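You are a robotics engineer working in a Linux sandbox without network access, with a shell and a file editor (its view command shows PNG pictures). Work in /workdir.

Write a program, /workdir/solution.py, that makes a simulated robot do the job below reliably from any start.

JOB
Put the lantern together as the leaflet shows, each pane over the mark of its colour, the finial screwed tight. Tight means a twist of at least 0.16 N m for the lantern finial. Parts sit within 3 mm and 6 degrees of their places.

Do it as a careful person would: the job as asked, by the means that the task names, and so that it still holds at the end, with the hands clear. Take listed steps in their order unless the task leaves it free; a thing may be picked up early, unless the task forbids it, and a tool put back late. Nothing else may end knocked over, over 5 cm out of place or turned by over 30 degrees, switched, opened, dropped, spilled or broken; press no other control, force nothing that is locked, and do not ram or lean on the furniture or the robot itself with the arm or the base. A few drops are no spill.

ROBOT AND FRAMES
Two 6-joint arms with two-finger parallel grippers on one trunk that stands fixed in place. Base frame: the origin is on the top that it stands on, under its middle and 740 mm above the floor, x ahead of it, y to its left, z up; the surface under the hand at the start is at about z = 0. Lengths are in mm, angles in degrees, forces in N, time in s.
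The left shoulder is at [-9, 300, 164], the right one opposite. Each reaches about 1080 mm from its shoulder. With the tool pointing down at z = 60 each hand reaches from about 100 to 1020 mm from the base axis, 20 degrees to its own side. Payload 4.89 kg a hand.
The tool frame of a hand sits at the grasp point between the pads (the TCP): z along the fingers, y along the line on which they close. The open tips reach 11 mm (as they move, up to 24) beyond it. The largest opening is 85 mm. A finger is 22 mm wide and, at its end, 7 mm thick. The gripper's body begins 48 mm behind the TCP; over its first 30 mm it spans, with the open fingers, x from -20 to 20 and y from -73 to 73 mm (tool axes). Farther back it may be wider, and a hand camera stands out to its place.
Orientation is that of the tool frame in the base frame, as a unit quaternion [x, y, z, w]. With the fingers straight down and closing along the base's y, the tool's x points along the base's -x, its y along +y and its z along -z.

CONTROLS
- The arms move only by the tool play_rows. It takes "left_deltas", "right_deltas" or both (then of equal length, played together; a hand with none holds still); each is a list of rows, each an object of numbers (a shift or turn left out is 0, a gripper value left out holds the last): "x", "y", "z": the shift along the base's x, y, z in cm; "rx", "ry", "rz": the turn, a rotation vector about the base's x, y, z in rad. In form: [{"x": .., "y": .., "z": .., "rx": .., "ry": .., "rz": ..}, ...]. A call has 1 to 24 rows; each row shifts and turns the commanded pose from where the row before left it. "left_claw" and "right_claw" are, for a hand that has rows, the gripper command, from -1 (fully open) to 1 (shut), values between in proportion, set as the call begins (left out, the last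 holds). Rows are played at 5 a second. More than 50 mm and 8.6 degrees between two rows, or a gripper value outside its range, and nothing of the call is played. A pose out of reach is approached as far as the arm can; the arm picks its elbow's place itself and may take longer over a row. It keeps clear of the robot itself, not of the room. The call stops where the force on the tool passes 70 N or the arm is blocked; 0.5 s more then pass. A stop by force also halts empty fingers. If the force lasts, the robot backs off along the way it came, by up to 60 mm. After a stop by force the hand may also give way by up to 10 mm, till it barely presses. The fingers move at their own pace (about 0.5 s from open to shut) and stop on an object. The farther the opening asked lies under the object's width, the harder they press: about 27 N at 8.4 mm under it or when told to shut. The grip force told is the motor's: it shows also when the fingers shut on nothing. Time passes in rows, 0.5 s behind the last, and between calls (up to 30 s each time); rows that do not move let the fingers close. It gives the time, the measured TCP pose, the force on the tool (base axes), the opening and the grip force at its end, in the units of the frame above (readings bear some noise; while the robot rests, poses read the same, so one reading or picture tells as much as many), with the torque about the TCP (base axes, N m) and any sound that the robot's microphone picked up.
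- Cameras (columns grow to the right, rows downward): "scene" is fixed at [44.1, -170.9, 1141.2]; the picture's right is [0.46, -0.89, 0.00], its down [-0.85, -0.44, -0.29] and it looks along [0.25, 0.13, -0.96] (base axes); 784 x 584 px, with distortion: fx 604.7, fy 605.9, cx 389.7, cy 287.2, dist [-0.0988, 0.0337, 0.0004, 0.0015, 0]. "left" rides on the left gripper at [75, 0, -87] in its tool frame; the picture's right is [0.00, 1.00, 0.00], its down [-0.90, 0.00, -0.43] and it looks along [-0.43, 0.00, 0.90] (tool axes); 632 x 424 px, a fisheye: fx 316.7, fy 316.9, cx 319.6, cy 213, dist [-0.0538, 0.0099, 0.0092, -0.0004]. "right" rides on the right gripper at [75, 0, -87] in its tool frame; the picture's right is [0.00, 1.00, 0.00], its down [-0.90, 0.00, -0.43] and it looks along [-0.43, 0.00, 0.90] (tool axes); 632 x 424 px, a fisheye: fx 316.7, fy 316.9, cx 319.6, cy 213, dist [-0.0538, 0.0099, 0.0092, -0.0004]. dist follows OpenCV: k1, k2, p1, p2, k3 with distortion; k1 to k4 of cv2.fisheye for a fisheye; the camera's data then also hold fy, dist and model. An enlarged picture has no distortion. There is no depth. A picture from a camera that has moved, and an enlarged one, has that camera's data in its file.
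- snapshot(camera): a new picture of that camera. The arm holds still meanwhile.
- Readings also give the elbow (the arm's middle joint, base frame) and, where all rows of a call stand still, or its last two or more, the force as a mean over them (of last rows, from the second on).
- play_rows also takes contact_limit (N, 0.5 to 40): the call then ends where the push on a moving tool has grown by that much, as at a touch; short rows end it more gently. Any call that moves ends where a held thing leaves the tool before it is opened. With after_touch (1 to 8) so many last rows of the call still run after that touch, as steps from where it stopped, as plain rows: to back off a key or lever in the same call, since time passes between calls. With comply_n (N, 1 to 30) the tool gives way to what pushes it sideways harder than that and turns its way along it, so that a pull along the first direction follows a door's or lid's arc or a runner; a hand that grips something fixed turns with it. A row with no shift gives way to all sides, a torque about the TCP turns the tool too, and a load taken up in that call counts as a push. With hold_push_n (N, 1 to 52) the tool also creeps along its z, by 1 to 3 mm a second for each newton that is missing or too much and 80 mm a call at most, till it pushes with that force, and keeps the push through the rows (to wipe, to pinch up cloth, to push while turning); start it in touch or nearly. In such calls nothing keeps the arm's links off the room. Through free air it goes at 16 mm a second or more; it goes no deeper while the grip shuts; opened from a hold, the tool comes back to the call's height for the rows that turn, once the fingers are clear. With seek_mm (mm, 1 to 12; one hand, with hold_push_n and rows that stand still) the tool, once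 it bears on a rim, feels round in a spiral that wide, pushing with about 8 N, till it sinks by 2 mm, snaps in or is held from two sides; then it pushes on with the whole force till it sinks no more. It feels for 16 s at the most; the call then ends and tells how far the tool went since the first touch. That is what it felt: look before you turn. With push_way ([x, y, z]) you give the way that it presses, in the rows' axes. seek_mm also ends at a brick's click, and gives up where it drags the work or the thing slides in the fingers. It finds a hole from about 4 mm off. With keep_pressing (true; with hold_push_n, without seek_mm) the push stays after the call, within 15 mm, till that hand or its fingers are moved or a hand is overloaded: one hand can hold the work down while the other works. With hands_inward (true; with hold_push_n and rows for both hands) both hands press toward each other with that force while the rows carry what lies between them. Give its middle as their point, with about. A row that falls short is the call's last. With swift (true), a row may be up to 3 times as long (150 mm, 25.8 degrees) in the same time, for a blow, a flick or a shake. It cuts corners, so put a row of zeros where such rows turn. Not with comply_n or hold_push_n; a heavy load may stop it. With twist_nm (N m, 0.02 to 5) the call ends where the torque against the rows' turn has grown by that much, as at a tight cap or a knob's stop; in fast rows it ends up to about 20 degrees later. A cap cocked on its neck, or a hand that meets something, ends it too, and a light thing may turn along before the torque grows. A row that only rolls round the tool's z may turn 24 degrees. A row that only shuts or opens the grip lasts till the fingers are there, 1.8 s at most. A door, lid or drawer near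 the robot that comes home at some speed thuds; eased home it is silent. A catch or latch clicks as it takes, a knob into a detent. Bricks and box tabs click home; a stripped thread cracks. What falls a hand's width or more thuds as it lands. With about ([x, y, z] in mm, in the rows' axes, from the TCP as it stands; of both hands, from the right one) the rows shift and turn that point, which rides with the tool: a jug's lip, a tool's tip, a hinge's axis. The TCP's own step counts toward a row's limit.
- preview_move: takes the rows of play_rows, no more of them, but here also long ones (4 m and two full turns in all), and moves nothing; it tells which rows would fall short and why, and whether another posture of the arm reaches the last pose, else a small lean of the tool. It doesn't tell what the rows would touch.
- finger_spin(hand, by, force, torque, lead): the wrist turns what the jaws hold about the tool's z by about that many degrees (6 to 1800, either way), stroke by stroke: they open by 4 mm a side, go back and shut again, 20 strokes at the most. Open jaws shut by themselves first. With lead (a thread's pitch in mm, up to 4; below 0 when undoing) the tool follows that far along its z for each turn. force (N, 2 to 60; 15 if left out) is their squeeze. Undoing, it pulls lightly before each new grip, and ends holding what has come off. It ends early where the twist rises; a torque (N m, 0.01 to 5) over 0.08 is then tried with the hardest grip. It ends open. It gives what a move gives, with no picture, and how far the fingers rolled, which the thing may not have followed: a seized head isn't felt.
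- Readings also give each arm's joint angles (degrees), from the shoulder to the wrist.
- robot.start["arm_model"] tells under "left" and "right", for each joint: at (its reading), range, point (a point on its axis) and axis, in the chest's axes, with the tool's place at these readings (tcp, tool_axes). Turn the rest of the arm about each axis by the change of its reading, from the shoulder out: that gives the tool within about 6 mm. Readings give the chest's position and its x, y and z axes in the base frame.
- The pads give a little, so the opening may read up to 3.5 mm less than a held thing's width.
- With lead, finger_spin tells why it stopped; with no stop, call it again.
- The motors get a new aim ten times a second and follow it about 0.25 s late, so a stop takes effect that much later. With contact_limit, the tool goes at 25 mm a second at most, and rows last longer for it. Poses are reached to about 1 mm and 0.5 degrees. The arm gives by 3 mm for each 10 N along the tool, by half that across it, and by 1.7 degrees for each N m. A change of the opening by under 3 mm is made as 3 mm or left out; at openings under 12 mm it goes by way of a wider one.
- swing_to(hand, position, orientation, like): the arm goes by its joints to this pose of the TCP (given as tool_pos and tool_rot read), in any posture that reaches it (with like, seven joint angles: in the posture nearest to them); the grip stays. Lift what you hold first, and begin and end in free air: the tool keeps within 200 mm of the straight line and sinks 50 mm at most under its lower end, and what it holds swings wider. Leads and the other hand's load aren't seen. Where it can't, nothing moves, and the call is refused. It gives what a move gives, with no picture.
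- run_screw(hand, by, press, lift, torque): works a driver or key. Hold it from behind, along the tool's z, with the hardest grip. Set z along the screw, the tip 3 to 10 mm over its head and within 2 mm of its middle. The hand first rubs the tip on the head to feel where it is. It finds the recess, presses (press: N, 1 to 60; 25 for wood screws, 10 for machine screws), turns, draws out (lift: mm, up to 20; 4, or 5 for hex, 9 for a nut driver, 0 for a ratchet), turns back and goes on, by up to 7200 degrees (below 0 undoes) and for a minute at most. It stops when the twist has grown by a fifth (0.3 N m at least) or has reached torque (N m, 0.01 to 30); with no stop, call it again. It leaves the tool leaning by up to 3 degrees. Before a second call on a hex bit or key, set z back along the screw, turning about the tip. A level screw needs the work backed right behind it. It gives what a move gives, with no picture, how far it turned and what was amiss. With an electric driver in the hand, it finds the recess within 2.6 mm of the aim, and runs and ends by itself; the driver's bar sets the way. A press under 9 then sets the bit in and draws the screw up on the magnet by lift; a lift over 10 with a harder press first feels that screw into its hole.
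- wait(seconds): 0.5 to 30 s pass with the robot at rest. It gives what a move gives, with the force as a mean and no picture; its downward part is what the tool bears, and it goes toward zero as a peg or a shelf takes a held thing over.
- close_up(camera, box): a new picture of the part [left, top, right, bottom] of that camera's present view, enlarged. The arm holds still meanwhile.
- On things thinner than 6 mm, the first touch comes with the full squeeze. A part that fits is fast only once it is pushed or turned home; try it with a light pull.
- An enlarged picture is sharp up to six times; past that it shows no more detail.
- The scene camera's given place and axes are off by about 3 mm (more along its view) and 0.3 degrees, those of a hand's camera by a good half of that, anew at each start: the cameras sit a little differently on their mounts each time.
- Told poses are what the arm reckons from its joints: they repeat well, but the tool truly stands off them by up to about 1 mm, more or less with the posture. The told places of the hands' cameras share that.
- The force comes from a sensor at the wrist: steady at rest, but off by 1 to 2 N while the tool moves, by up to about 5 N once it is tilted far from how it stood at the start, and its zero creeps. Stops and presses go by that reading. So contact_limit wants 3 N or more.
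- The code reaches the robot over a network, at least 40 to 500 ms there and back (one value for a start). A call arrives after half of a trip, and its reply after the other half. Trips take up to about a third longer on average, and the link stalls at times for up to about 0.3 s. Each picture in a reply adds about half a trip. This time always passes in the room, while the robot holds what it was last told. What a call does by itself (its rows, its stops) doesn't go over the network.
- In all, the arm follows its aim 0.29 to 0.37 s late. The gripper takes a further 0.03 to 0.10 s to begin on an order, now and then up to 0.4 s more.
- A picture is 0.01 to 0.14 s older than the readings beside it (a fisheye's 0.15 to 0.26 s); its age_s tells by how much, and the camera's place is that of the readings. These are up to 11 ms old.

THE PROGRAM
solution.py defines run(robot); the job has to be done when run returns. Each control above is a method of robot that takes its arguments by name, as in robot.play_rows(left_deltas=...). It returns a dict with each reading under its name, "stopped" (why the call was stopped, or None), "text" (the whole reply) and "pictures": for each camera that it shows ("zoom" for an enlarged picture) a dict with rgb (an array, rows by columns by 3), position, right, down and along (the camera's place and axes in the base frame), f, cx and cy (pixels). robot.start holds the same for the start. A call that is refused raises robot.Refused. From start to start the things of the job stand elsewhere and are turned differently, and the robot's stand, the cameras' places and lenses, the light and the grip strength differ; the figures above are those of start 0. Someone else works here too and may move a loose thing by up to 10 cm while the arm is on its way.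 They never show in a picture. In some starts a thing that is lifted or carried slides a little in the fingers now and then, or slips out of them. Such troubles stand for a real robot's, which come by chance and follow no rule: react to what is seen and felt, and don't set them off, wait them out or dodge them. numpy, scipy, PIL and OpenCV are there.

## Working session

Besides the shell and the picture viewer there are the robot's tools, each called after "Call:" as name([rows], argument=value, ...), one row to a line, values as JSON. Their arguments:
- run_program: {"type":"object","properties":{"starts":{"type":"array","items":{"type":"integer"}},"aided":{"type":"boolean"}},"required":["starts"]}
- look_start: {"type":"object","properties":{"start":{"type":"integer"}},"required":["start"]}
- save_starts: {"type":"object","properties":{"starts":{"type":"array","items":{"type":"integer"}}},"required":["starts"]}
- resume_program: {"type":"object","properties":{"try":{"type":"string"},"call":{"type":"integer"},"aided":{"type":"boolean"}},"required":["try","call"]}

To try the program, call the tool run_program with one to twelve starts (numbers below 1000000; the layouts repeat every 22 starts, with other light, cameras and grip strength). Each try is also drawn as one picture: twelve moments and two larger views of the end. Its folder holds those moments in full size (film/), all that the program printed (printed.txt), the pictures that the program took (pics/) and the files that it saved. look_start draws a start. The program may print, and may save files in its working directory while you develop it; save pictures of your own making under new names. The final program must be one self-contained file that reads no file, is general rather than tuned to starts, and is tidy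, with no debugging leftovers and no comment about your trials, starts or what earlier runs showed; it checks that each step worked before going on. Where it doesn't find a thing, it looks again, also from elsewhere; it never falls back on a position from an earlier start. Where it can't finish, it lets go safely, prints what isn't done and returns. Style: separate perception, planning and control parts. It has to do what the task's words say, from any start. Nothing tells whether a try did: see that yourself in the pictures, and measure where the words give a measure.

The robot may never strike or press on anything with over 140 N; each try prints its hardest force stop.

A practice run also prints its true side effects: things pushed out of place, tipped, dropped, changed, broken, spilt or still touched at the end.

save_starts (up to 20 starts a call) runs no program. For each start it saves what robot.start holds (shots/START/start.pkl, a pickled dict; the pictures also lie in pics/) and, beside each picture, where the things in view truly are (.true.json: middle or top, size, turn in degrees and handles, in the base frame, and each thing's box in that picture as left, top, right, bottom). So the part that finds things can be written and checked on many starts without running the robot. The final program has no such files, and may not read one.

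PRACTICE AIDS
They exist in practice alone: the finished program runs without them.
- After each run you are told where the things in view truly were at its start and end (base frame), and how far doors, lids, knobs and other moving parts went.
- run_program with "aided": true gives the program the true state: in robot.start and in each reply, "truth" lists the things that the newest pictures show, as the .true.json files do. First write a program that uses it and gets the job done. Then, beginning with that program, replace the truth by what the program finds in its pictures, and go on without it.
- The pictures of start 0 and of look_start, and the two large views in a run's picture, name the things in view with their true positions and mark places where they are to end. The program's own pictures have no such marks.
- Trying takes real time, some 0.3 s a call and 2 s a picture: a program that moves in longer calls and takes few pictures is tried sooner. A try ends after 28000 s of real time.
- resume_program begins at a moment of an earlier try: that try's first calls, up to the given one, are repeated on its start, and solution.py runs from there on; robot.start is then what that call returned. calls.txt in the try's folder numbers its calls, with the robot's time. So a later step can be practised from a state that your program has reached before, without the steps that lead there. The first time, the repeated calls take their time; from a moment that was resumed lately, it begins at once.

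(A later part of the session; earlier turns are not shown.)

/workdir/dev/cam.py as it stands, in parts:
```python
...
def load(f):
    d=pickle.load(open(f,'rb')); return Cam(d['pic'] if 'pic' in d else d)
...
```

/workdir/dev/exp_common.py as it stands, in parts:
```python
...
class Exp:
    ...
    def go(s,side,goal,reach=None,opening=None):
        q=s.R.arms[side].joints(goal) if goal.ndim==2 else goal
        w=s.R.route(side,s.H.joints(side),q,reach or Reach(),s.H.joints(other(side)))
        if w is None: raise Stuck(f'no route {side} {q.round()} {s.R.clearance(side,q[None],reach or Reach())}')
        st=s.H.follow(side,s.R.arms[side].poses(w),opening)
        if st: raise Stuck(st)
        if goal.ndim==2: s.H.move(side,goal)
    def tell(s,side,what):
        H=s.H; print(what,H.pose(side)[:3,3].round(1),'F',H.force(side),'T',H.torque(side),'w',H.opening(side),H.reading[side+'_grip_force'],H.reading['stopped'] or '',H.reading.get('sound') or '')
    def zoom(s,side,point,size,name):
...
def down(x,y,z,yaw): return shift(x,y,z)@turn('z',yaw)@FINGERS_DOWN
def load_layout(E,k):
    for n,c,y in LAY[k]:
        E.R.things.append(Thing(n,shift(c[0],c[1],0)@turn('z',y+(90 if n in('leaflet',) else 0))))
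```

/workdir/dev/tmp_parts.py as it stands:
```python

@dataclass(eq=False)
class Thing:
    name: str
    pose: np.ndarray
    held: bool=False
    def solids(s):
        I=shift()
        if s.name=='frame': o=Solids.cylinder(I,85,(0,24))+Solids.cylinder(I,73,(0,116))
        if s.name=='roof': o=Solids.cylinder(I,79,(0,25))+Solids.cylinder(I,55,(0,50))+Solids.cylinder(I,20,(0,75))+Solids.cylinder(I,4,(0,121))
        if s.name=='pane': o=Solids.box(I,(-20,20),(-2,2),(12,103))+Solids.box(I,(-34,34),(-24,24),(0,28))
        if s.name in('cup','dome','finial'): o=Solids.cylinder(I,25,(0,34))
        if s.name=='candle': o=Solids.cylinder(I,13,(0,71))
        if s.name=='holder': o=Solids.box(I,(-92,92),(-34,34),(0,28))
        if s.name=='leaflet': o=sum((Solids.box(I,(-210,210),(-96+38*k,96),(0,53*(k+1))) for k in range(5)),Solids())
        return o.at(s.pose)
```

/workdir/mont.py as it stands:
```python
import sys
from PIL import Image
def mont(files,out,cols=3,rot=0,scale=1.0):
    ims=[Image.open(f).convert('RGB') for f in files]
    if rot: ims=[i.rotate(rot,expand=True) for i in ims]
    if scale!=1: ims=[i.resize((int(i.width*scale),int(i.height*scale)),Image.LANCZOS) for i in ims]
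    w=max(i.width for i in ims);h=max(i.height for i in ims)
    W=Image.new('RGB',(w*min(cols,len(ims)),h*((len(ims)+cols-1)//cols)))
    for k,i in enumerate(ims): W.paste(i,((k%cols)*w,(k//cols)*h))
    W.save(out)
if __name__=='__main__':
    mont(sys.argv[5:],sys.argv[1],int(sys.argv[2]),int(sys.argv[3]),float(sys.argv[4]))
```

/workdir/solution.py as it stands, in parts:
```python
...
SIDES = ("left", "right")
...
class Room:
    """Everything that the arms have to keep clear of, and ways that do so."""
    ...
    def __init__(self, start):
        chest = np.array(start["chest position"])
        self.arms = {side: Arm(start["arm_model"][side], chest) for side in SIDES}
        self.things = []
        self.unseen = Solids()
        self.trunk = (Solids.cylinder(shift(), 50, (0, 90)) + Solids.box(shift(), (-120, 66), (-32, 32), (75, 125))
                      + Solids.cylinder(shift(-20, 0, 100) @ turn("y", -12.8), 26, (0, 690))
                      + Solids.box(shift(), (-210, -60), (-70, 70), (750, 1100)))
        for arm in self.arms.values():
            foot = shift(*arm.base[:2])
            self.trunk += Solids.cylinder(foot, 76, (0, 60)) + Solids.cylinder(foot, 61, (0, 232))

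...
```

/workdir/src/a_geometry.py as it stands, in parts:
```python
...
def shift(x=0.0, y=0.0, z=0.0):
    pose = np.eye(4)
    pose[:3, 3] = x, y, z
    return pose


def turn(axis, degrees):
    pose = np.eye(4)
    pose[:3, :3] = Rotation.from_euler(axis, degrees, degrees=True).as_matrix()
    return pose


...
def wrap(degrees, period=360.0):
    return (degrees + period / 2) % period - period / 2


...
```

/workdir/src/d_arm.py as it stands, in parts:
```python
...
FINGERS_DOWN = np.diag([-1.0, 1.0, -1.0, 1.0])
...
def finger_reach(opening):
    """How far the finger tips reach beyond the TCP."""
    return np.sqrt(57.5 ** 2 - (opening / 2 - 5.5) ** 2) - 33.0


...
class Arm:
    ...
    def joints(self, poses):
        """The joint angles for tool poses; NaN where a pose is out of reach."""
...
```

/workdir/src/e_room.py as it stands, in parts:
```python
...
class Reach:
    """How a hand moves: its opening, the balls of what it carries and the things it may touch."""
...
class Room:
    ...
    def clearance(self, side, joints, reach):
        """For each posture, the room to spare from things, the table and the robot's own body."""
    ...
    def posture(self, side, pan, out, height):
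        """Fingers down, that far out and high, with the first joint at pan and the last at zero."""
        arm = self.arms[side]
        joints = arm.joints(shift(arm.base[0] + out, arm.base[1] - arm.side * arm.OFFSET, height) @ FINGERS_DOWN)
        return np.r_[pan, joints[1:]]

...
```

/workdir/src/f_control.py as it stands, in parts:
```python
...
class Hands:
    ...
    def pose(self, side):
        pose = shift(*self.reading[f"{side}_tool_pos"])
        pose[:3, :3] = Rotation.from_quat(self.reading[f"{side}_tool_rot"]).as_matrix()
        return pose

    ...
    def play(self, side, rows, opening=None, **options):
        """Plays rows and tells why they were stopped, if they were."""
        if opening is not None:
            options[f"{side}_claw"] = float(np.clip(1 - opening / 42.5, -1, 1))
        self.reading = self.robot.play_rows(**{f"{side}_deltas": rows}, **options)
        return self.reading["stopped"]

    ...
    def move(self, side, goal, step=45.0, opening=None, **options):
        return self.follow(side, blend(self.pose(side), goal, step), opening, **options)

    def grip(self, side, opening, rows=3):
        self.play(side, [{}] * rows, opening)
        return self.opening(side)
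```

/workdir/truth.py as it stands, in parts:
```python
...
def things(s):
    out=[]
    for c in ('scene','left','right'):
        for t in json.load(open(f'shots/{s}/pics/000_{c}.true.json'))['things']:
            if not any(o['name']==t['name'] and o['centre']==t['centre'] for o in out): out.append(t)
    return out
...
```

```bash
cd /workdir; sed -i "s/y+(90 if n in('leaflet',) else 0)/y/" dev/exp_common.py
python3 - <<'E'
import json
L=json.load(open('/workdir/dev/layouts.json'))
open('/workdir/dev/lay0.py','w').write('\nLAY={0:%r}\n'%L['0'])
E
cat > dev/exp1.py <<'E'

def run(robot):
    E=Exp(robot); H,R=E.H,E.R; load_layout(E,0)
    T={}
    for t in R.things: T.setdefault(t.name,[]).append(t)
    fr=T['frame'][0]; FX,FY,FA=326,-89,148
    E.go('left',R.posture('left',-10,400,400))
    side='right'
    def best(x,y,zs,yaws,reach):
        sc=[]
        for a in yaws:
            q=R.arms[side].joints(np.array([down(x,y,z,a) for z in zs]))
            c=R.clearance(side,q,reach).min()
            sc.append((min(c,8)-abs(q[0,5])/100,a))
        print('best',max(sc)); return max(sc)[1]
    def pick(t,tips,width,opening,yaws,name):
        x,y=t.pose[:2,3]; z=tips+finger_reach(width)
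        rc=Reach(opening,touches=(t,))
        a=best(x,y,[z,z+50,z+100],yaws,rc)
        E.go(side,down(x,y,z+100,a),Reach(opening),opening)
        E.zoom(side,(x,y,tips),130,name+'_hover')
        H.move(side,down(x,y,z,a),contact_limit=10); E.tell(side,'down')
        H.grip(side,0,4); E.tell(side,'gripped')
        H.move(side,down(x,y,z+100,a)); E.tell(side,'lifted')
        E.zoom(side,(x,y,100+tips),110,name+'_held')
        R.things.remove(t)
        return z
    def put(x,y,z,yaws,width,hover,name,release):
        a=best(x,y,[z,z+50,z+hover],yaws,Reach(width+6,touches=(fr,)))
        E.go(side,down(x,y,z+hover+25,a),Reach(width))
        H.move(side,down(x,y,z+hover,a))
        E.zoom(side,(x,y,z+hover-50),130,name+'_over')
        return a
    def insert(x,y,z,a,name,release,up,near):
        H.move(side,down(x,y,z+near,a),step=15); E.tell(side,'near')
        E.zoom(side,(x,y,z-30),110,name+'_near')
        H.move(side,down(x,y,z-3,a),contact_limit=8); E.tell(side,f'in (want {z:.1f})')
        H.play(side,[{}]*2,hold_push_n=10); E.tell(side,'push')
        H.grip(side,release); E.tell(side,'open')
        H.move(side,down(x,y,z+up,a),step=20); E.tell(side,'up')
        print([(t['name'],t['centre'],t['tilt'],t['yaw']) for t in E.zoom(side,(x,y,60),170,name+'_done') if np.hypot(t['centre'][0]-FX,t['centre'][1]-FY)<80])
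    z=pick(T['cup'][0],14,36,60,range(-90,91,15),'cup')+24
    a=put(FX,FY,z,wrap(FA+45*np.arange(8)),36,110,'cup',44)
    insert(FX,FY,z,a,'cup',44,130,16)
    z=pick(T['candle'][0],44,26,50,range(-180,180,15),'candle')+27
    a=put(FX,FY,z,wrap(FA+45*np.arange(8)),26,100,'candle',34)
    insert(FX,FY,z,a,'candle',34,130,34)
    panes=sorted([p for p in T['pane'] if p.pose[1,3]<0],key=lambda p:-p.pose[1,3])
    for k,p in enumerate(panes[:2]):
        z=pick(p,83,4,24,[12,-168],f'pane{k}')+12
        d=FA+45*(k+3)
        x,y=FX+62*np.cos(np.radians(d)),FY+62*np.sin(np.radians(d))
        a=put(x,y,z,[wrap(d+90),wrap(d-90)],4,110,f'pane{k}',14)
        insert(x,y,z,a,f'pane{k}',14,100,97)
E
cat > mk.sh <<'E'
#!/bin/sh
cat src/a_geometry.py dev/tmp_parts.py src/d_arm.py src/e_room.py src/f_control.py dev/exp_common.py dev/lay0.py "$@" > solution.py
E
chmod +x mk.sh; ./mk.sh dev/exp1.py; python3 -c "import solution"
```

```text
(no output)
```

Call:
run_program(starts=[0], aided=true)

```text
start 0: the program crashed; ended at 32 s after 19 calls; force stops 0; side effects: none; picture: runs/011_start0/film.png
truly, at the start (base frame, mm): lantern frame middle [326.0, -89.0, 58.0], turned 148.0 degrees; lantern pane middle [238.0, -290.0, 58.0], turned 12.0 degrees; lantern pane middle [359.0, 127.0, 58.0], turned 11.0 degrees; lantern roof middle [186.0, 239.0, 61.0], turned -156.0 degrees; lantern pane middle [369.0, 80.0, 58.0], turned 11.0 degrees; lantern pane middle [228.0, -243.0, 58.0], turned 12.0 degrees; lantern candle middle [245.0, -566.0, 36.0], turned 7.0 degrees; lantern pane middle [350.0, 174.0, 58.0], turned 11.0 degrees; lantern pane middle [248.0, -337.0, 58.0], turned 12.0 degrees; lantern pane middle [341.0, 221.0, 58.0], turned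 11.0 degrees; candle cup middle [373.0, -283.0, 15.0], turned -28.0 degrees; lantern dome middle [472.0, -248.0, 17.0], turned -145.0 degrees; lantern pane middle [258.0, -384.0, 58.0], turned 12.0 degrees; lantern finial middle [391.0, -431.0, 13.0], turned -137.0 degrees; leaflet middle [626.0, -106.0, 133.0], turned -89.0 degrees; pane holder middle [243.0, -313.0, 14.0], turned -78.0 degrees
truly, at the end (base frame, mm): lantern frame middle [326.0, -89.0, 58.0], turned 148.0 degrees; lantern pane middle [238.0, -290.0, 58.0], turned 12.0 degrees; lantern pane middle [359.0, 127.0, 58.0], turned 11.0 degrees; lantern roof middle [186.0, 239.0, 61.0], turned -156.0 degrees; lantern pane middle [369.0, 80.0, 58.0], turned 11.0 degrees; lantern pane middle [228.0, -243.0, 58.0], turned 12.0 degrees; lantern candle middle [245.0, -566.0, 36.0], turned 7.0 degrees; lantern pane middle [350.0, 174.0, 58.0], turned 11.0 degrees; lantern pane middle [248.0, -337.0, 58.0], turned 12.0 degrees; lantern pane middle [341.0, 221.0, 58.0], turned 11.0 degrees; candle cup middle [326.0, -89.0, 39.0], turned -15.0 degrees; lantern dome middle [472.0, -248.0, 17.0], turned -145.0 degrees; lantern pane middle [258.0, -384.0, 58.0], turned 12.0 degrees; lantern finial middle [391.0, -431.0, 13.0], turned -137.0 degrees; pane holder middle [243.0, -313.0, 14.0], turned -78.0 degrees; pane holder middle [355.0, 150.0, 14.0], turned -79.0 degrees
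best (np.float64(7.994339302869219), 0)
down [ 372.5 -282.6   36.7] F [0.2 0.1 0.3] T [0.   0.03 0.  ] w 60.0 0.1  
gripped [ 372.3 -282.6   36.8] F [0.6 0.  0.2] T [0.   0.07 0.  ] w 35.2 26.8  
lifted [ 373.5 -282.4  136.7] F [ 0.5  0.  -1. ] T [ 0.01  0.07 -0.02] w 35.2 26.7  
best (np.float64(7.8017682253662315), np.float64(13.0))
near [325.8 -89.5  77.1] F [ 0.3  0.5 -0.1] T [-0.07  0.03  0.  ] w 35.2 26.7  
in (want 61.1) [325.7 -88.8  60.4] F [0.4 0.3 0.8] T [-0.04  0.01  0.02] w 35.2 27.1 stopped in row 1 (right hand): the force on the tool changed by as much as was asked; the commanded pose now lies on the row's line, as far along as the tool got 
push [325.8 -88.8  60.4] F [-2.1 -1.8 11.6] T [-0.06  0.06  0.04] w 35.2 26.1  
open [325.8 -88.8  60.4] F [0.3 0.3 0.4] T [-0.05  0.03  0.01] w 44.5 0.0  
up [325.4 -88.6 187.4] F [ 0.2  0.5 -0.6] T [-0.06  0.03 -0.01] w 44.5 0.1  
[('lantern frame', [326.0, -89.0, 58.0], 0, 148.0), ('candle cup', [326.0, -89.0, 39.0], 0, -15.0)]
best (np.float64(-11.182496497139894), -45)
Traceback (most recent call last):
  File "solution.py", line 521, in run
    z=pick(T['candle'][0],44,26,50,range(-180,180,15),'candle')+27
      ~~~~^^^^^^^^^^^^^^^^^^^^^^^^^^^^^^^^^^^^^^^^^^^^^^^^^^^^^
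  File "solution.py", line 496, in pick
    E.go(side,down(x,y,z+100,a),Reach(opening),opening)
    ~~~~^^^^^^^^^^^^^^^^^^^^^^^^^^^^^^^^^^^^^^^^^^^^^^^
  File "solution.py", line 456, in go
    if w is None: raise Stuck(f'no route {side} {q.round()} {s.R.clearance(side,q[None],reach or Reach())}')
                  ^^^^^^^^^^^^^^^^^^^^^^^^^^^^^^^^^^^^^^^^^^^^^^^^^^^^^^^^^^^^^^^^^^^^^^^^^^^^^^^^^^^^^^^^^^
<run_path>.Stuck: no route right [-73. -44. 143.  99.  90. -28.] [-10.90354615]
```

```bash
cd /workdir; cat > dev/exp1.py <<'E'

def run(robot):
    E=Exp(robot); H,R=E.H,E.R; load_layout(E,0)
    T={}
    for t in R.things: T.setdefault(t.name,[]).append(t)
    fr=T['frame'][0]; FX,FY,FA=326,-89,148
    E.go('left',R.posture('left',-10,400,400))
    S=['right']
    def tool(x,y,z,a,tilt,width): return shift(x,y,z)@turn('z',a)@turn('y',tilt)@FINGERS_DOWN@shift(z=10-finger_reach(width))
    def best(x,y,z,lift,yaws,tilts,width,reach):
        sc=[]; side=S[0]
        for a in yaws:
          for t in tilts:
            q=R.arms[side].joints(np.array([tool(x,y,z+dz,a,t,width) for dz in (0,lift/2,lift)]))
            c=R.clearance(side,q,reach).min()
            if np.isfinite(c): sc.append((min(c,3)-abs(q[0,5])/100-abs(t)/30,a,t))
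        print('best',max(sc)); return max(sc)[1:]
    def pick(t,z,width,opening,yaws,name,tilts=(0,)):
        x,y=t.pose[:2,3]; side=S[0]
        a,tl=best(x,y,z,100,yaws,tilts,width,Reach(opening,touches=(t,)))
        g=tool(x,y,z,a,tl,width)
        E.go(side,shift(z=100)@g,Reach(opening),opening)
        E.zoom(side,(x,y,z-10),130,name+'_hover')
        H.move(side,g,contact_limit=10); E.tell(side,'down')
        H.grip(side,0,4); E.tell(side,'gripped')
        H.move(side,shift(z=100)@g); E.tell(side,'lifted')
        E.zoom(side,(x,y,90+z),130,name+'_held')
        R.things.remove(t)
        return tl
    def insert(x,y,z,yaws,tl,width,hover,name,release,near):
        side=S[0]
        a,_=best(x,y,z,hover,yaws,[tl],width,Reach(width+6,touches=(fr,)))
        g=tool(x,y,z,a,tl,width)
        E.go(side,shift(z=hover+25)@g,Reach(width))
        H.move(side,shift(z=hover)@g)
        E.zoom(side,(x,y,z+hover-50),130,name+'_over')
        H.move(side,shift(z=near)@g,step=15); E.tell(side,'near')
        E.zoom(side,(x,y,z+near-50),110,name+'_near')
        H.move(side,shift(z=-3)@g,contact_limit=8); E.tell(side,f'in (want {g[2,3]:.1f})')
        H.grip(side,release); E.tell(side,'open')
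        H.move(side,shift(z=110)@g,step=20); E.tell(side,'up')
        print([(t['name'][8:],t['centre'],t['tilt'],t['yaw']) for t in E.zoom(side,(x,y,z-30),170,name+'_done') if np.hypot(t['centre'][0]-FX,t['centre'][1]-FY)<80])
    pick(T['cup'][0],24,36,60,range(-90,91,15),'cup')
    insert(FX,FY,48,wrap(FA+45*np.arange(8)),0,36,110,'cup',44,16)
    tl=pick(T['candle'][0],54,26,50,range(-180,180,15),'candle',(0,10,-10,15,-15,20,-20))
    insert(FX,FY,54+27,wrap(FA+45*np.arange(8)),tl,26,100,'candle',34,34)
    panes=sorted([p for p in T['pane'] if p.pose[1,3]<0],key=lambda p:-p.pose[1,3])
    for k,p in enumerate(panes[:2]):
        pick(p,93,4,24,[12,-168],f'pane{k}')
        d=FA+45*(k+3)
        x,y=FX+62*np.cos(np.radians(d)),FY+62*np.sin(np.radians(d))
        insert(x,y,105,[wrap(d+90),wrap(d-90)],0,4,110,f'pane{k}',14,97)
E
./mk.sh dev/exp1.py; python3 -c "import solution"; sed -i "s/H.reading\['stopped'\] or ''/(H.reading['stopped'] or '')[:60]/" dev/exp_common.py; ./mk.sh dev/exp1.py
```

```text
(no output)
```

Call:
run_program(starts=[0], aided=true)

```text
start 0: the program crashed; ended at 30 s after 18 calls; force stops 0; side effects: none; picture: runs/012_start0/film.png
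truly, at the start (base frame, mm): lantern frame middle [326.0, -89.0, 58.0], turned 148.0 degrees; lantern pane middle [238.0, -290.0, 58.0], turned 12.0 degrees; lantern pane middle [359.0, 127.0, 58.0], turned 11.0 degrees; lantern roof middle [186.0, 239.0, 61.0], turned -156.0 degrees; lantern pane middle [369.0, 80.0, 58.0], turned 11.0 degrees; lantern pane middle [228.0, -243.0, 58.0], turned 12.0 degrees; lantern candle middle [245.0, -566.0, 36.0], turned 7.0 degrees; lantern pane middle [350.0, 174.0, 58.0], turned 11.0 degrees; lantern pane middle [248.0, -337.0, 58.0], turned 12.0 degrees; lantern pane middle [341.0, 221.0, 58.0], turned 11.0 degrees; candle cup middle [373.0, -283.0, 15.0], turned -28.0 degrees; lantern dome middle [472.0, -248.0, 17.0], turned -145.0 degrees; lantern pane middle [258.0, -384.0, 58.0], turned 12.0 degrees; lantern finial middle [391.0, -431.0, 13.0], turned -137.0 degrees; leaflet middle [626.0, -106.0, 133.0], turned -89.0 degrees; pane holder middle [243.0, -313.0, 14.0], turned -78.0 degrees
truly, at the end (base frame, mm): lantern frame middle [326.0, -89.0, 58.0], turned 148.0 degrees; lantern pane middle [238.0, -290.0, 58.0], turned 12.0 degrees; lantern pane middle [359.0, 127.0, 58.0], turned 11.0 degrees; lantern roof middle [186.0, 239.0, 61.0], turned -156.0 degrees; lantern pane middle [369.0, 80.0, 58.0], turned 11.0 degrees; lantern pane middle [228.0, -243.0, 58.0], turned 12.0 degrees; lantern candle middle [245.0, -566.0, 36.0], turned 7.0 degrees; lantern pane middle [350.0, 174.0, 58.0], turned 11.0 degrees; lantern pane middle [248.0, -337.0, 58.0], turned 12.0 degrees; lantern pane middle [341.0, 221.0, 58.0], turned 11.0 degrees; candle cup middle [326.0, -90.0, 39.0], turned -15.0 degrees; lantern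 dome middle [472.0, -248.0, 17.0], turned -145.0 degrees; lantern pane middle [258.0, -384.0, 58.0], turned 12.0 degrees; lantern finial middle [391.0, -431.0, 13.0], turned -137.0 degrees; pane holder middle [243.0, -313.0, 14.0], turned -78.0 degrees; pane holder middle [355.0, 150.0, 14.0], turned -79.0 degrees
best (np.float64(2.994339302869219), 0, 0)
down [ 372.8 -283.3   36.9] F [0.2 0.3 0.5] T [-0.03  0.05  0.  ] w 60.0 0.1  
gripped [ 372.8 -283.3   37. ] F [0.2 0.  0.5] T [-0.01  0.02  0.01] w 35.2 26.0  
lifted [ 373.3 -283.1  137. ] F [ 0.7  0.3 -0.6] T [-0.03  0.09 -0.02] w 35.2 26.9  
best (np.float64(2.801768225366232), np.float64(13.0), 0)
near [325.7 -88.7  77.2] F [0.2 0.3 0.3] T [-0.03  0.02  0.  ] w 35.2 26.9  
in (want 61.1) [326.6 -89.3  60.5] F [0.5 0.1 1.2] T [0.   0.02 0.01] w 35.2 26.8 stopped in row 1 (right hand): the force on the tool changed 
open [326.5 -89.3  60.5] F [ 0.1 -0.3  0.6] T [0.04 0.   0.  ] w 44.5 0.1  
up [325.9 -88.8 171.5] F [-0.2  0.  -0.4] T [-0.01 -0.03 -0.02] w 44.5 0.1  
[('frame', [326.0, -89.0, 58.0], 0, 148.0), ('up', [326.0, -90.0, 39.0], 0, -15.0)]
best (np.float64(-1.4938998135602604), -135, -20)
Traceback (most recent call last):
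  File "solution.py", line 521, in run
    tl=pick(T['candle'][0],54,26,50,range(-180,180,15),'candle',(0,10,-10,15,-15,20,-20))
  File "solution.py", line 498, in pick
    E.go(side,shift(z=100)@g,Reach(opening),opening)
    ~~~~^^^^^^^^^^^^^^^^^^^^^^^^^^^^^^^^^^^^^^^^^^^^
  File "solution.py", line 456, in go
    if w is None: raise Stuck(f'no route {side} {q.round()} {s.R.clearance(side,q[None],reach or Reach())}')
                  ^^^^^^^^^^^^^^^^^^^^^^^^^^^^^^^^^^^^^^^^^^^^^^^^^^^^^^^^^^^^^^^^^^^^^^^^^^^^^^^^^^^^^^^^^^
<run_path>.Stuck: no route right [-50. -36. 143. 109. 110.  85.] [0.02295313]
```

```bash
cd /workdir; sed -i "s/(0,10,-10,15,-15,20,-20)/(25,-25)/" dev/exp1.py; ./mk.sh dev/exp1.py; python3 - <<'E'
import pickle
d=pickle.load(open('shots/0/start.pkl','rb'))
print(d['arm_model']['right']['range'],d['arm_model']['left']['range'])
E
cat runs/010_start0/printed.txt
```

```text
[[-170.0, 170.0], [-95.0, 112.0], [0.0, 0.0], [2.0, 164.0], [-66.0, 273.0], [-170.0, 170.0], [-175.0, 175.0]] [[-170.0, 170.0], [-95.0, 112.0], [0.0, 0.0], [2.0, 164.0], [-66.0, 273.0], [-170.0, 170.0], [-175.0, 175.0]]
moved at [-53.5 -10.8  84.4  49.4  90.2 -23.3] None
[(222, -51), (259, -34)] [0. 0. 0.] 0
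[(202, -7), (239, 10)] [0. 0. 0.] 0
[(182, 37), (219, 53)] [ 1. -2.  0.] 2
[(163, 81), (199, 97)] [ 0.  0. -1.] 0
```

Call:
run_program(starts=[0], aided=true)

```text
start 0: the program ran to its end; ended at 128 s after 71 calls; force stops 0; side effects: none; picture: runs/013_start0/film.png
truly, at the start (base frame, mm): lantern frame middle [326.0, -89.0, 58.0], turned 148.0 degrees; lantern pane middle [238.0, -290.0, 58.0], turned 12.0 degrees; lantern pane middle [359.0, 127.0, 58.0], turned 11.0 degrees; lantern roof middle [186.0, 239.0, 61.0], turned -156.0 degrees; lantern pane middle [369.0, 80.0, 58.0], turned 11.0 degrees; lantern pane middle [228.0, -243.0, 58.0], turned 12.0 degrees; lantern candle middle [245.0, -566.0, 36.0], turned 7.0 degrees; lantern pane middle [350.0, 174.0, 58.0], turned 11.0 degrees; lantern pane middle [248.0, -337.0, 58.0], turned 12.0 degrees; lantern pane middle [341.0, 221.0, 58.0], turned 11.0 degrees; candle cup middle [373.0, -283.0, 15.0], turned -28.0 degrees; lantern dome middle [472.0, -248.0, 17.0], turned -145.0 degrees; lantern pane middle [258.0, -384.0, 58.0], turned 12.0 degrees; lantern finial middle [391.0, -431.0, 13.0], turned -137.0 degrees; leaflet middle [626.0, -106.0, 133.0], turned -89.0 degrees; pane holder middle [243.0, -313.0, 14.0], turned -78.0 degrees
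truly, at the end (base frame, mm): lantern frame middle [326.0, -89.0, 58.0], turned 148.0 degrees; lantern pane middle [379.0, -122.0, 70.0], turned -122.0 degrees; lantern pane middle [359.0, 127.0, 58.0], turned 11.0 degrees; lantern roof middle [186.0, 239.0, 61.0], turned -156.0 degrees; lantern pane middle [369.0, 80.0, 58.0], turned 11.0 degrees; lantern pane middle [340.0, -150.0, 70.0], turned 13.0 degrees; lantern candle middle [326.0, -89.0, 65.0], turned -9.0 degrees; lantern pane middle [350.0, 174.0, 58.0], turned 11.0 degrees; lantern pane middle [248.0, -337.0, 58.0], turned 12.0 degrees; lantern pane middle [341.0, 221.0, 58.0], turned 11.0 degrees; candle cup middle [326.0, -89.0, 39.0], turned -15.0 degrees; lantern dome middle [472.0, -248.0, 17.0], turned -145.0 degrees; lantern pane middle [258.0, -384.0, 58.0], turned 12.0 degrees; lantern finial middle [391.0, -431.0, 13.0], turned -137.0 degrees; leaflet middle [626.0, -106.0, 133.0], turned -89.0 degrees; pane holder middle [243.0, -313.0, 14.0], turned -78.0 degrees
ifted [ 250.  -562.4  166.6] F [-1.3  0.2 -1.4] T [-0.04 -0.09  0.03] w 26.0 27.0  
best (np.float64(2.0244248062844816), np.float64(13.0), 25)
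near [331.9 -87.5 127.8] F [-1.3  0.4 -0.6] T [-0.04 -0.13  0.05] w 26.0 26.2  
in (want 93.7) [331.8 -87.5  95.4] F [-0.9  0.7  0.9] T [-0.05 -0.13  0.05] w 26.0 26.6 stopped in row 1 (right hand): the force on the tool changed 
open [331.8 -87.6  95.4] F [-1.1  0.5  0. ] T [-0.05 -0.13  0.05] w 34.5 0.1  
up [331.3 -87.8 203.2] F [-1.   0.1 -1.7] T [-0.03 -0.01  0.  ] w 34.8 0.0  
[('frame', [326.0, -89.0, 58.0], 0, 148.0), ('candle', [326.0, -89.0, 65.0], 0, -9.0), ('up', [326.0, -89.0, 39.0], 0, -15.0)]
best (np.float64(-7.981091634782086), 12, 0)
down [ 227.4 -243.   107.5] F [0.5 0.6 0.1] T [-0.09  0.07  0.01] w 23.5 0.2  
gripped [ 227.4 -242.9  107.7] F [0.  0.3 0.7] T [-0.03  0.03  0.01] w 4.0 22.7  
lifted [ 227.7 -242.7  206.9] F [ 0.4  0.  -0.6] T [-0.01  0.06 -0.02] w 4.0 23.0  
best (np.float64(2.8909688721559013), 13.0, 0)
near [ 340.  -149.5  216.3] F [0.1 0.  0.2] T [0.01 0.02 0.01] w 4.0 23.1  
in (want 119.4) [ 340.1 -150.   119.7] F [0.4 0.4 0.8] T [-0.06  0.03  0.  ] w 4.0 23.2 stopped in row 3 (right hand): the force on the tool changed 
open [ 340.1 -149.9  119.6] F [0.5 0.2 0.4] T [-0.03  0.08  0.  ] w 14.0 0.0  
up [ 340.5 -149.3  230. ] F [ 0.4  0.  -0.4] T [ 0.    0.06 -0.01] w 14.0 0.1  
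[('frame', [326.0, -89.0, 58.0], 0, 148.0), ('pane', [340.0, -150.0, 70.0], 0, 13.0), ('candle', [326.0, -89.0, 65.0], 0, -9.0), ('up', [326.0, -89.0, 39.0], 0, -15.0)]
best (np.float64(-1.248660029542678), -168, 0)
down [ 237.7 -290.3  107.2] F [-0.1  0.4  0.4] T [-0.05 -0.03  0.  ] w 24.0 0.2  
gripped [ 237.6 -290.2  107.3] F [-0.3  0.3  0.4] T [-0.02 -0.02  0.  ] w 4.0 23.0  
lifted [ 237.8 -290.   207.1] F [ 0.3  0.4 -0.9] T [-0.05  0.04 -0.01] w 4.0 22.8  
best (np.float64(2.6722389667577366), 58.0, 0)
near [ 378.8 -122.2  216.1] F [-0.1  0.1 -0.1] T [ 0.   -0.01  0.01] w 4.0 23.6  
in (want 119.4) [ 378.8 -122.1  119.1] F [0.  0.3 0.7] T [-0.07  0.02  0.01] w 4.0 23.4 stopped in row 3 (right hand): the force on the tool changed 
open [ 378.8 -122.1  119.1] F [-0.1  0.4  0.1] T [-0.07 -0.01  0.  ] w 14.0 0.1  
up [ 378.4 -122.1  229.7] F [ 0.2  0.3 -0.4] T [-0.04  0.02  0.  ] w 14.0 0.1  
[('frame', [326.0, -89.0, 58.0], 0, 148.0), ('pane', [379.0, -122.0, 70.0], 0, -122.0), ('pane', [340.0, -150.0, 70.0], 0, 13.0), ('candle', [326.0, -89.0, 65.0], 0, -9.0), ('up', [326.0, -89.0, 39.0], 0, -15.0)]
```

```bash
cd /workdir; r=runs/013_start0; python3 mont.py pics/m.png 5 0 0.55 $r/cup_hover.png $r/cup_held.png $r/cup_over.png $r/cup_near.png $r/cup_done.png $r/candle_hover.png $r/candle_held.png $r/candle_over.png $r/candle_near.png $r/candle_done.png $r/pane0_hover.png $r/pane0_held.png $r/pane0_over.png $r/pane0_near.png $r/pane0_done.png; tail -3 $r/calls.txt
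```

```text
69 126.0 s play_rows
70 128.1 s play_rows
71 128.3 s close_up
```

View /workdir/pics/m.png

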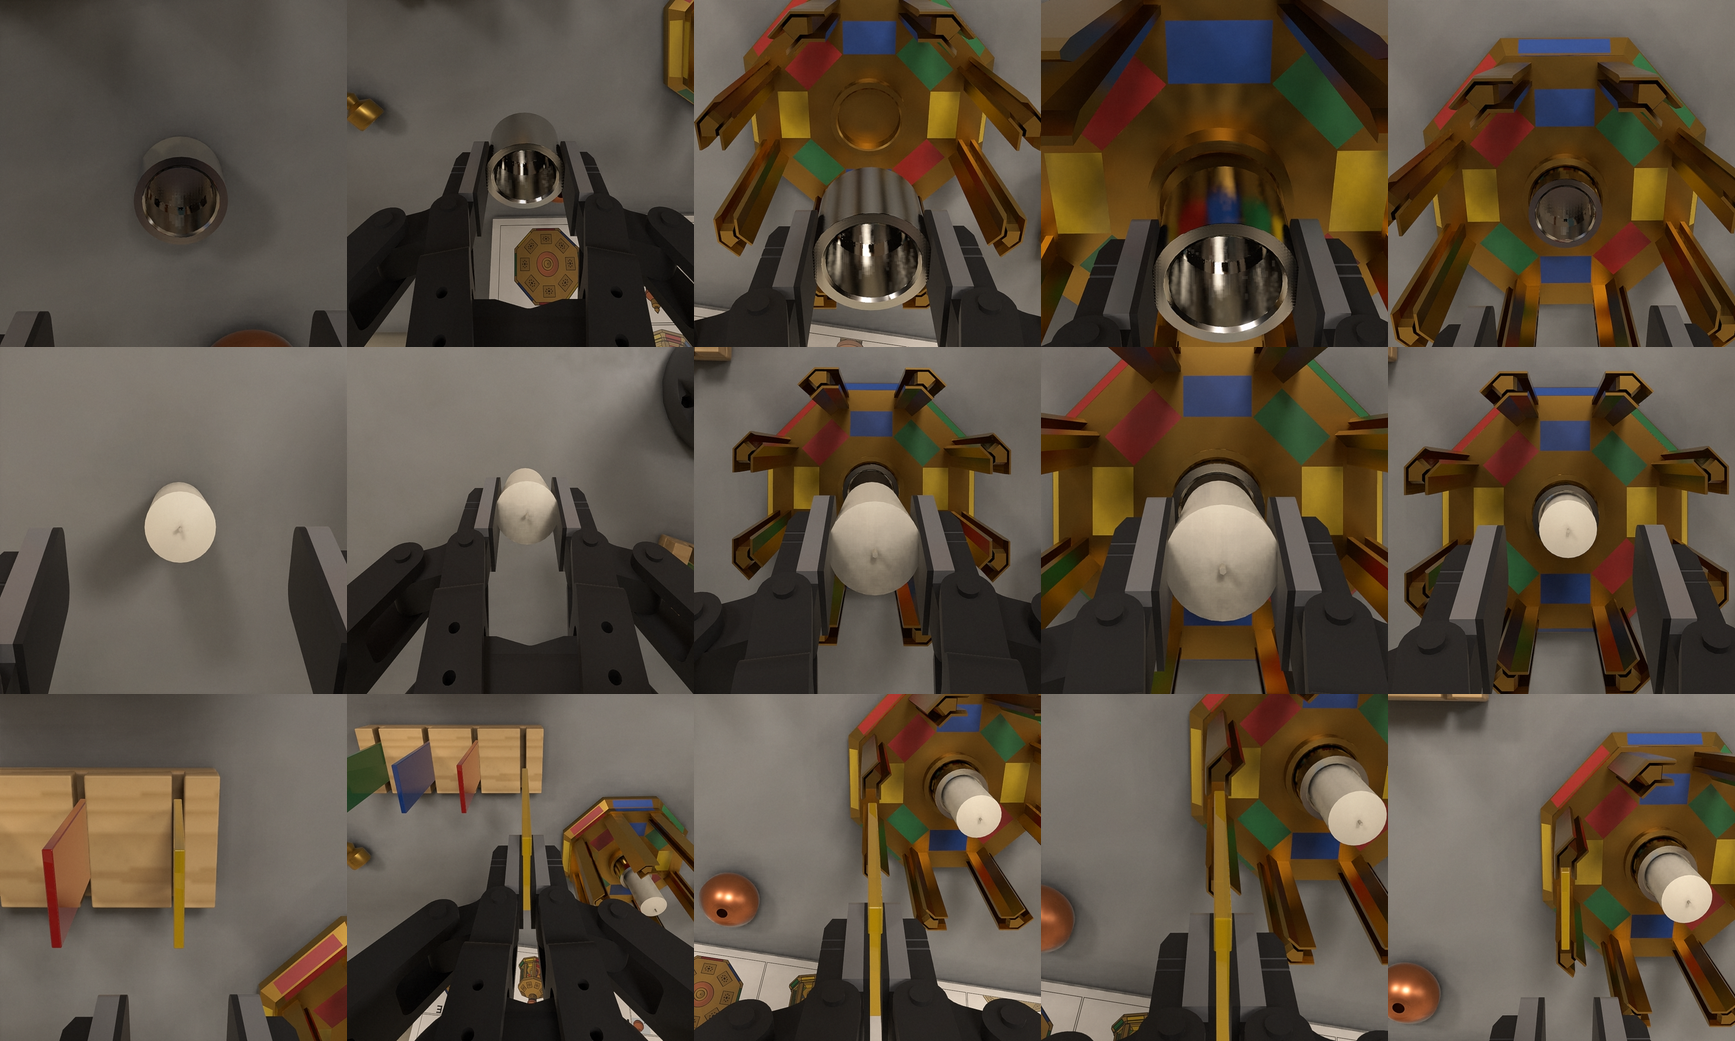

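```bash
cd /workdir; python3 - <<'E'
s=open('dev/exp1.py').read()
head=s[:s.index("    pick(T['cup'][0]")]
head=head.replace("def run(robot):\n    E=Exp(robot);","def run(robot):\n    st=pickle.loads(START); robot_start=robot.start\n    E=Exp(robot,st); E.H.reading=robot.wait(seconds=0.5);").replace("    E.go('left',R.posture('left',-10,400,400))\n","")
body='''
    for n in ('cup','candle'): R.things.remove(T[n][0])
    for p in sorted([p for p in T['pane'] if p.pose[1,3]<0],key=lambda p:-p.pose[1,3])[:2]: R.things.remove(p)
    E.go('right',R.posture('right',-25,400,450))
    def truth(name): 
        return [(t['centre'],t['tilt'],t['yaw']) for t in H.reading['truth'] if name in t['name']]
    # roof with the right arm: park the left one
    E.go('left',R.posture('left',40,200,700))
'''
open('dev/exp2.py','w').write(head+body)
import pickle
d=pickle.load(open('shots/0/start.pkl','rb'))
open('dev/start0.py','w').write('\nSTART=%r\n'%pickle.dumps({k:d[k] for k in ('arm_model','chest position')}))
E
cat > dev/t1.py <<'E'
import sys; sys.path.insert(0,'/workdir')
from solution import *
st=pickle.loads(START); R=Room(st)
class X: pass
E=X(); E.R=R; load_layout(E,0)
roof=[t for t in R.things if t.name=='roof'][0]
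for side in SIDES:
  for a in range(-180,180,30):
    q=R.arms[side].joints(np.array([down(186,239,z,a) for z in (78,140,220)]))
    print(side,a,q[0].round(),R.clearance(side,q,Reach(60,touches=(roof,))).round())
for pan in range(-120,120,20): print(pan,R.clearance('left',R.posture('left',pan,400,450)[None],Reach()).round())
E
./mk.sh dev/start0.py dev/exp2.py; python3 dev/t1.py
```

```text
left -180 [  18.  -42.  156.  114.   90. -162.] [-5. 15. 17.]
left -150 [  18.  -42.  156.  114.   90. -132.] [ 8. 14. 17.]
left -120 [  18.  -42.  156.  114.   90. -102.] [-10.  -0.  17.]
left -90 [ 18. -42. 156. 114.  90. -72.] [-8.  1. 17.]
left -60 [ 18. -42. 156. 114.  90. -42.] [-9. 11. 17.]
left -30 [ 18. -42. 156. 114.  90. -12.] [-40. -14.  17.]
left 0 [ 18. -42. 156. 114.  90.  18.] [-37. -11.  17.]
left 30 [ 18. -42. 156. 114.  90.  48.] [-2. 14. 17.]
left 60 [ 18. -42. 156. 114.  90.  78.] [-10.  -0.  17.]
left 90 [ 18. -42. 156. 114.  90. 108.] [-8.  1. 17.]
left 120 [ 18. -42. 156. 114.  90. 138.] [ 6. 17. 17.]
left 150 [ 18. -42. 156. 114.  90. 168.] [-7. 14. 17.]
right -180 [  68.   32.   90.  122.   90. -112.] [13. 12. 11.]
right -150 [  68.   32.   90.  122.   90. -142.] [13. 12. 11.]
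right -120 [  68.   32.   90.  122.   90. -172.] [-inf -inf -inf]
right -90 [ 68.  32.  90. 122.  90. 158.] [13. 12. 11.]
right -60 [ 68.  32.  90. 122.  90. 128.] [13. 12. 11.]
right -30 [ 68.  32.  90. 122.  90.  98.] [13. 12. 11.]
right 0 [ 68.  32.  90. 122.  90.  68.] [13. 12. 11.]
right 30 [ 68.  32.  90. 122.  90.  38.] [13. 12. 11.]
right 60 [ 68.  32.  90. 122.  90.   8.] [13. 12. 11.]
right 90 [ 68.  32.  90. 122.  90. -22.] [13. 12. 11.]
right 120 [ 68.  32.  90. 122.  90. -52.] [13. 12. 11.]
right 150 [ 68.  32.  90. 122.  90. -82.] [13. 12. 11.]
-120 [9.]
-100 [9.]
-80 [9.]
-60 [9.]
-40 [4.]
-20 [9.]
0 [9.]
20 [9.]
40 [9.]
60 [9.]
80 [-8.]
100 [-41.]
```

```bash
cd /workdir; cat >> dev/exp2.py <<'E'
    roof=T['roof'][0]
    E.zoom('right',(326,-89,60),400,'x')
    pick(roof,66,40,62,[wrap(-156+45*k) for k in range(8)],'roof')
    insert(FX,FY,66+110,[wrap(FA+45*k) for k in range(8)],0,40,30,'roof',56,12)
    print(truth('roof'))
    pick(T['dome'][0],14,50,75,range(-90,91,15),'dome')
    insert(FX,FY,110+75+14,range(-90,91,15),0,50,65,'dome',66,50)
    print(truth('dome'))
E
sed -i "s/g=tool(x,y,z,a,tl,width)\n        E.go(side,shift(z=hover+25)/X/; s/H.move(side,shift(z=-3)@g,contact_limit=8)/H.move(side,shift(z=-15)@g,contact_limit=8)/; s/H.move(side,shift(z=100)@g); E.tell(side,'lifted')/H.move(side,shift(z=170)@g); E.tell(side,'lifted')/; s/E.zoom(side,(x,y,90+z),130,name+'_held')/E.zoom(side,(x,y,150+z),190,name+'_held')/" dev/exp2.py; ./mk.sh dev/start0.py dev/exp2.py; python3 -c "import solution"
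```

```text
(no output)
```

Call:
resume_program(try="013_start0", call=71, aided=true)

```text
start 0: the program ran to its end; ended at 195 s after 38 calls; force stops 0; side effects: none; picture: runs/014_start0/film.png
truly, at the start (base frame, mm): lantern frame middle [326.0, -89.0, 58.0], turned 148.0 degrees; lantern pane middle [238.0, -290.0, 58.0], turned 12.0 degrees; lantern pane middle [359.0, 127.0, 58.0], turned 11.0 degrees; lantern roof middle [186.0, 239.0, 61.0], turned -156.0 degrees; lantern pane middle [369.0, 80.0, 58.0], turned 11.0 degrees; lantern pane middle [228.0, -243.0, 58.0], turned 12.0 degrees; lantern candle middle [245.0, -566.0, 36.0], turned 7.0 degrees; lantern pane middle [350.0, 174.0, 58.0], turned 11.0 degrees; lantern pane middle [248.0, -337.0, 58.0], turned 12.0 degrees; lantern pane middle [341.0, 221.0, 58.0], turned 11.0 degrees; candle cup middle [373.0, -283.0, 15.0], turned -28.0 degrees; lantern dome middle [472.0, -248.0, 17.0], turned -145.0 degrees; lantern pane middle [258.0, -384.0, 58.0], turned 12.0 degrees; lantern finial middle [391.0, -431.0, 13.0], turned -137.0 degrees; leaflet middle [626.0, -106.0, 133.0], turned -89.0 degrees; pane holder middle [243.0, -313.0, 14.0], turned -78.0 degrees
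truly, at the end (base frame, mm): lantern frame middle [326.0, -89.0, 58.0], turned 148.0 degrees; lantern pane middle [379.0, -122.0, 70.0], turned -122.0 degrees; lantern pane middle [359.0, 127.0, 58.0], turned 11.0 degrees; lantern roof middle [326.0, -89.0, 168.0], turned 148.0 degrees; lantern pane middle [369.0, 80.0, 58.0], turned 11.0 degrees; lantern pane middle [340.0, -150.0, 70.0], turned 13.0 degrees; lantern candle middle [326.0, -89.0, 65.0], turned -9.0 degrees; lantern pane middle [350.0, 174.0, 58.0], turned 11.0 degrees; lantern pane middle [248.0, -337.0, 58.0], turned 12.0 degrees; lantern pane middle [341.0, 221.0, 58.0], turned 11.0 degrees; candle cup middle [326.0, -89.0, 39.0], turned -15.0 degrees; lantern dome middle [326.0, -89.0, 199.0], turned -114.0 degrees; lantern pane middle [258.0, -384.0, 58.0], turned 12.0 degrees; lantern finial middle [391.0, -431.0, 13.0], turned -137.0 degrees; leaflet middle [626.0, -106.0, 133.0], turned -89.0 degrees; pane holder middle [243.0, -313.0, 14.0], turned -78.0 degrees
best (np.float64(2.9865038956738825), 69.0, 0)
down [185.9 239.4  78.7] F [0.  0.3 0.5] T [-0.05  0.   -0.01] w 61.5 0.0  
gripped [185.9 239.2  78.9] F [ 0.  -0.9  1.9] T [0.12 0.41 0.1 ] w 40.0 26.5  
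lifted [185.3 238.4 248.3] F [ 0.1  0.4 -3.3] T [-0.04  0.02 -0.02] w 40.0 27.1  
best (np.float64(2.801768225366232), 13.0, 0)
near [326.8 -88.7 200.8] F [ 0.   0.1 -2.4] T [-0.02  0.    0.  ] w 40.0 26.3  
in (want 188.6) [325.8 -88.9 185.7] F [ 0.3  0.  -1.6] T [-0.01 -0.04  0.02] w 40.0 26.9 stopped in row 1 (right hand): the force on the tool changed 
open [325.8 -88.9 185.7] F [0.3 0.2 0.2] T [-0.03  0.03  0.02] w 56.5 0.2  
up [325.4 -89.1 298.4] F [ 0.3 -0.1 -0.5] T [ 0.02  0.04 -0.01] w 56.5 0.1  
[('frame', [326.0, -89.0, 58.0], 0, 148.0), ('pane', [379.0, -122.0, 70.0], 0, -122.0), ('roof', [326.0, -89.0, 168.0], 0, 148.0), ('pane', [340.0, -150.0, 70.0], 0, 13.0), ('candle', [326.0, -89.0, 65.0], 0, -9.0), ('up', [326.0, -89.0, 39.0], 0, -15.0)]
[([326.0, -89.0, 168.0], 0, 148.0)]
best (np.float64(2.947943487168553), 0, 0)
down [ 472.  -248.4   25.4] F [-0.4  0.3  0.6] T [-0.04 -0.05  0.02] w 75.2 0.0  
gripped [ 472.  -248.4   25.4] F [-0.1  0.4  0.5] T [-0.05  0.01  0.01] w 48.0 26.8  
lifted [ 471.6 -248.5  195.4] F [ 0.4  0.  -1.4] T [ 0.    0.05 -0.02] w 48.0 26.6  
best (np.float64(2.971768225366232), 30, 0)
near [326.3 -89.3 260.5] F [ 0.3  0.  -0.7] T [-0.02  0.05  0.01] w 48.0 26.3  
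in (want 210.1) [326.  -88.9 207.4] F [0.7 0.2 0.5] T [0.   0.03 0.  ] w 48.0 26.5 stopped in row 2 (right hand): the force on the tool changed 
open [325.9 -88.9 207.3] F [ 0.5  0.  -0.1] T [0.01 0.07 0.01] w 66.5 0.1  
up [325.9 -89.1 320.1] F [ 0.1  0.5 -0.7] T [-0.08  0.02  0.01] w 66.5 0.1  
[('frame', [326.0, -89.0, 58.0], 0, 148.0), ('pane', [379.0, -122.0, 70.0], 0, -122.0), ('roof', [326.0, -89.0, 168.0], 0, 148.0), ('pane', [340.0, -150.0, 70.0], 0, 13.0), ('candle', [326.0, -89.0, 65.0], 0, -9.0), ('up', [326.0, -89.0, 39.0], 0, -15.0), ('dome', [326.0, -89.0, 199.0], 0, -114.0)]
[([326.0, -89.0, 199.0], 0, -114.0)]
```

```bash
cd /workdir; tail -1 runs/014_start0/calls.txt; python3 - <<'E'
s=open('dev/exp2.py').read()
head=s[:s.index("    E.go('right',R.posture('right',-25")]
body='''
    def truth(name): 
        return [(t['centre'],t['tilt'],t['yaw']) for t in H.reading['truth'] if name in t['name']]
    for n in ('roof','dome'): R.things.remove(T[n][0])
    roof=Thing('roof',shift(FX,FY,107)); R.things.append(roof)
    side='right'; fin=T['finial'][0]
    lying=shift(391,-431,13)@turn('z',-137)@turn('y',90)@shift(z=-19.75)   # part z along the tip, part x down
    best_=[]
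    for th in (35,45,55):
      for flip in (0,180):
        s_,t_=0.8+11*np.cos(np.radians(th)),12.2-11*np.sin(np.radians(th))
        G=shift(t_,0,s_)@turn('y',th-90)@FINGERS_DOWN@turn('z',flip)@shift(z=-finger_reach(26))
        g=lying@G
        c=R.clearance(side,R.arms[side].joints(np.array([g,g@shift(z=-60),shift(z=60)@g])),Reach(50,touches=(fin,))).min()
        for a in range(-180,180,30):
            p=shift(420,-330,0)@turn('z',a)@G
            q=R.arms[side].joints(np.array([p,p@shift(z=-60),shift(z=60)@p]))
            c2=R.clearance(side,q,Reach(50,touches=(fin,))).min()
            if np.isfinite(c+c2): best_.append((min(c,c2,5)-abs(q[0,4]-90)/100-abs(q[0,5])/200,th,flip,a,G))
    sc,th,flip,a,G=max(best_,key=lambda b:b[0]); print(sc,th,flip,a)
    g=lying@G; p=shift(420,-330,0)@turn('z',a)@G
    E.go(side,g@shift(z=-70),Reach(50),50)
    E.zoom(side,(391,-431,13),100,'fin_hover')
    H.move(side,g,contact_limit=8); E.tell(side,'down')
    H.grip(side,0,4); E.tell(side,'gripped')
    H.move(side,shift(z=70)@g)
    E.zoom(side,(391,-431,83),100,'fin_held')
    R.things.remove(fin)
    E.go(side,shift(z=50)@p,Reach(26)); print(truth('finial'))
    H.move(side,shift(z=-3)@p,contact_limit=5); E.tell(side,f'stand {p[2,3]:.1f}')
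    H.grip(side,44); H.move(side,p@shift(z=-70),step=20); print(truth('finial'))
    E.zoom(side,(420,-330,20),100,'fin_stood')
    fin.pose=shift(420,-330,0); R.things.append(fin)
    pick(fin,13,26,50,range(-90,91,15),'fin2')
    g=tool(FX,FY,228+13,0,0,26)
    E.go(side,shift(z=30)@g,Reach(26))
    H.move(side,shift(z=8)@g); E.zoom(side,(FX,FY,228),100,'fin_over')
    H.move(side,shift(z=-15)@g,contact_limit=5); E.tell(side,f'on stud {g[2,3]:.1f}'); print(truth('finial'))
    E.zoom(side,(FX,FY,228),100,'fin_on')
'''
open('dev/exp3.py','w').write(head+body)
E
./mk.sh dev/start0.py dev/exp3.py; python3 -c "import solution"
```

```text
109 194.7 s close_up
```

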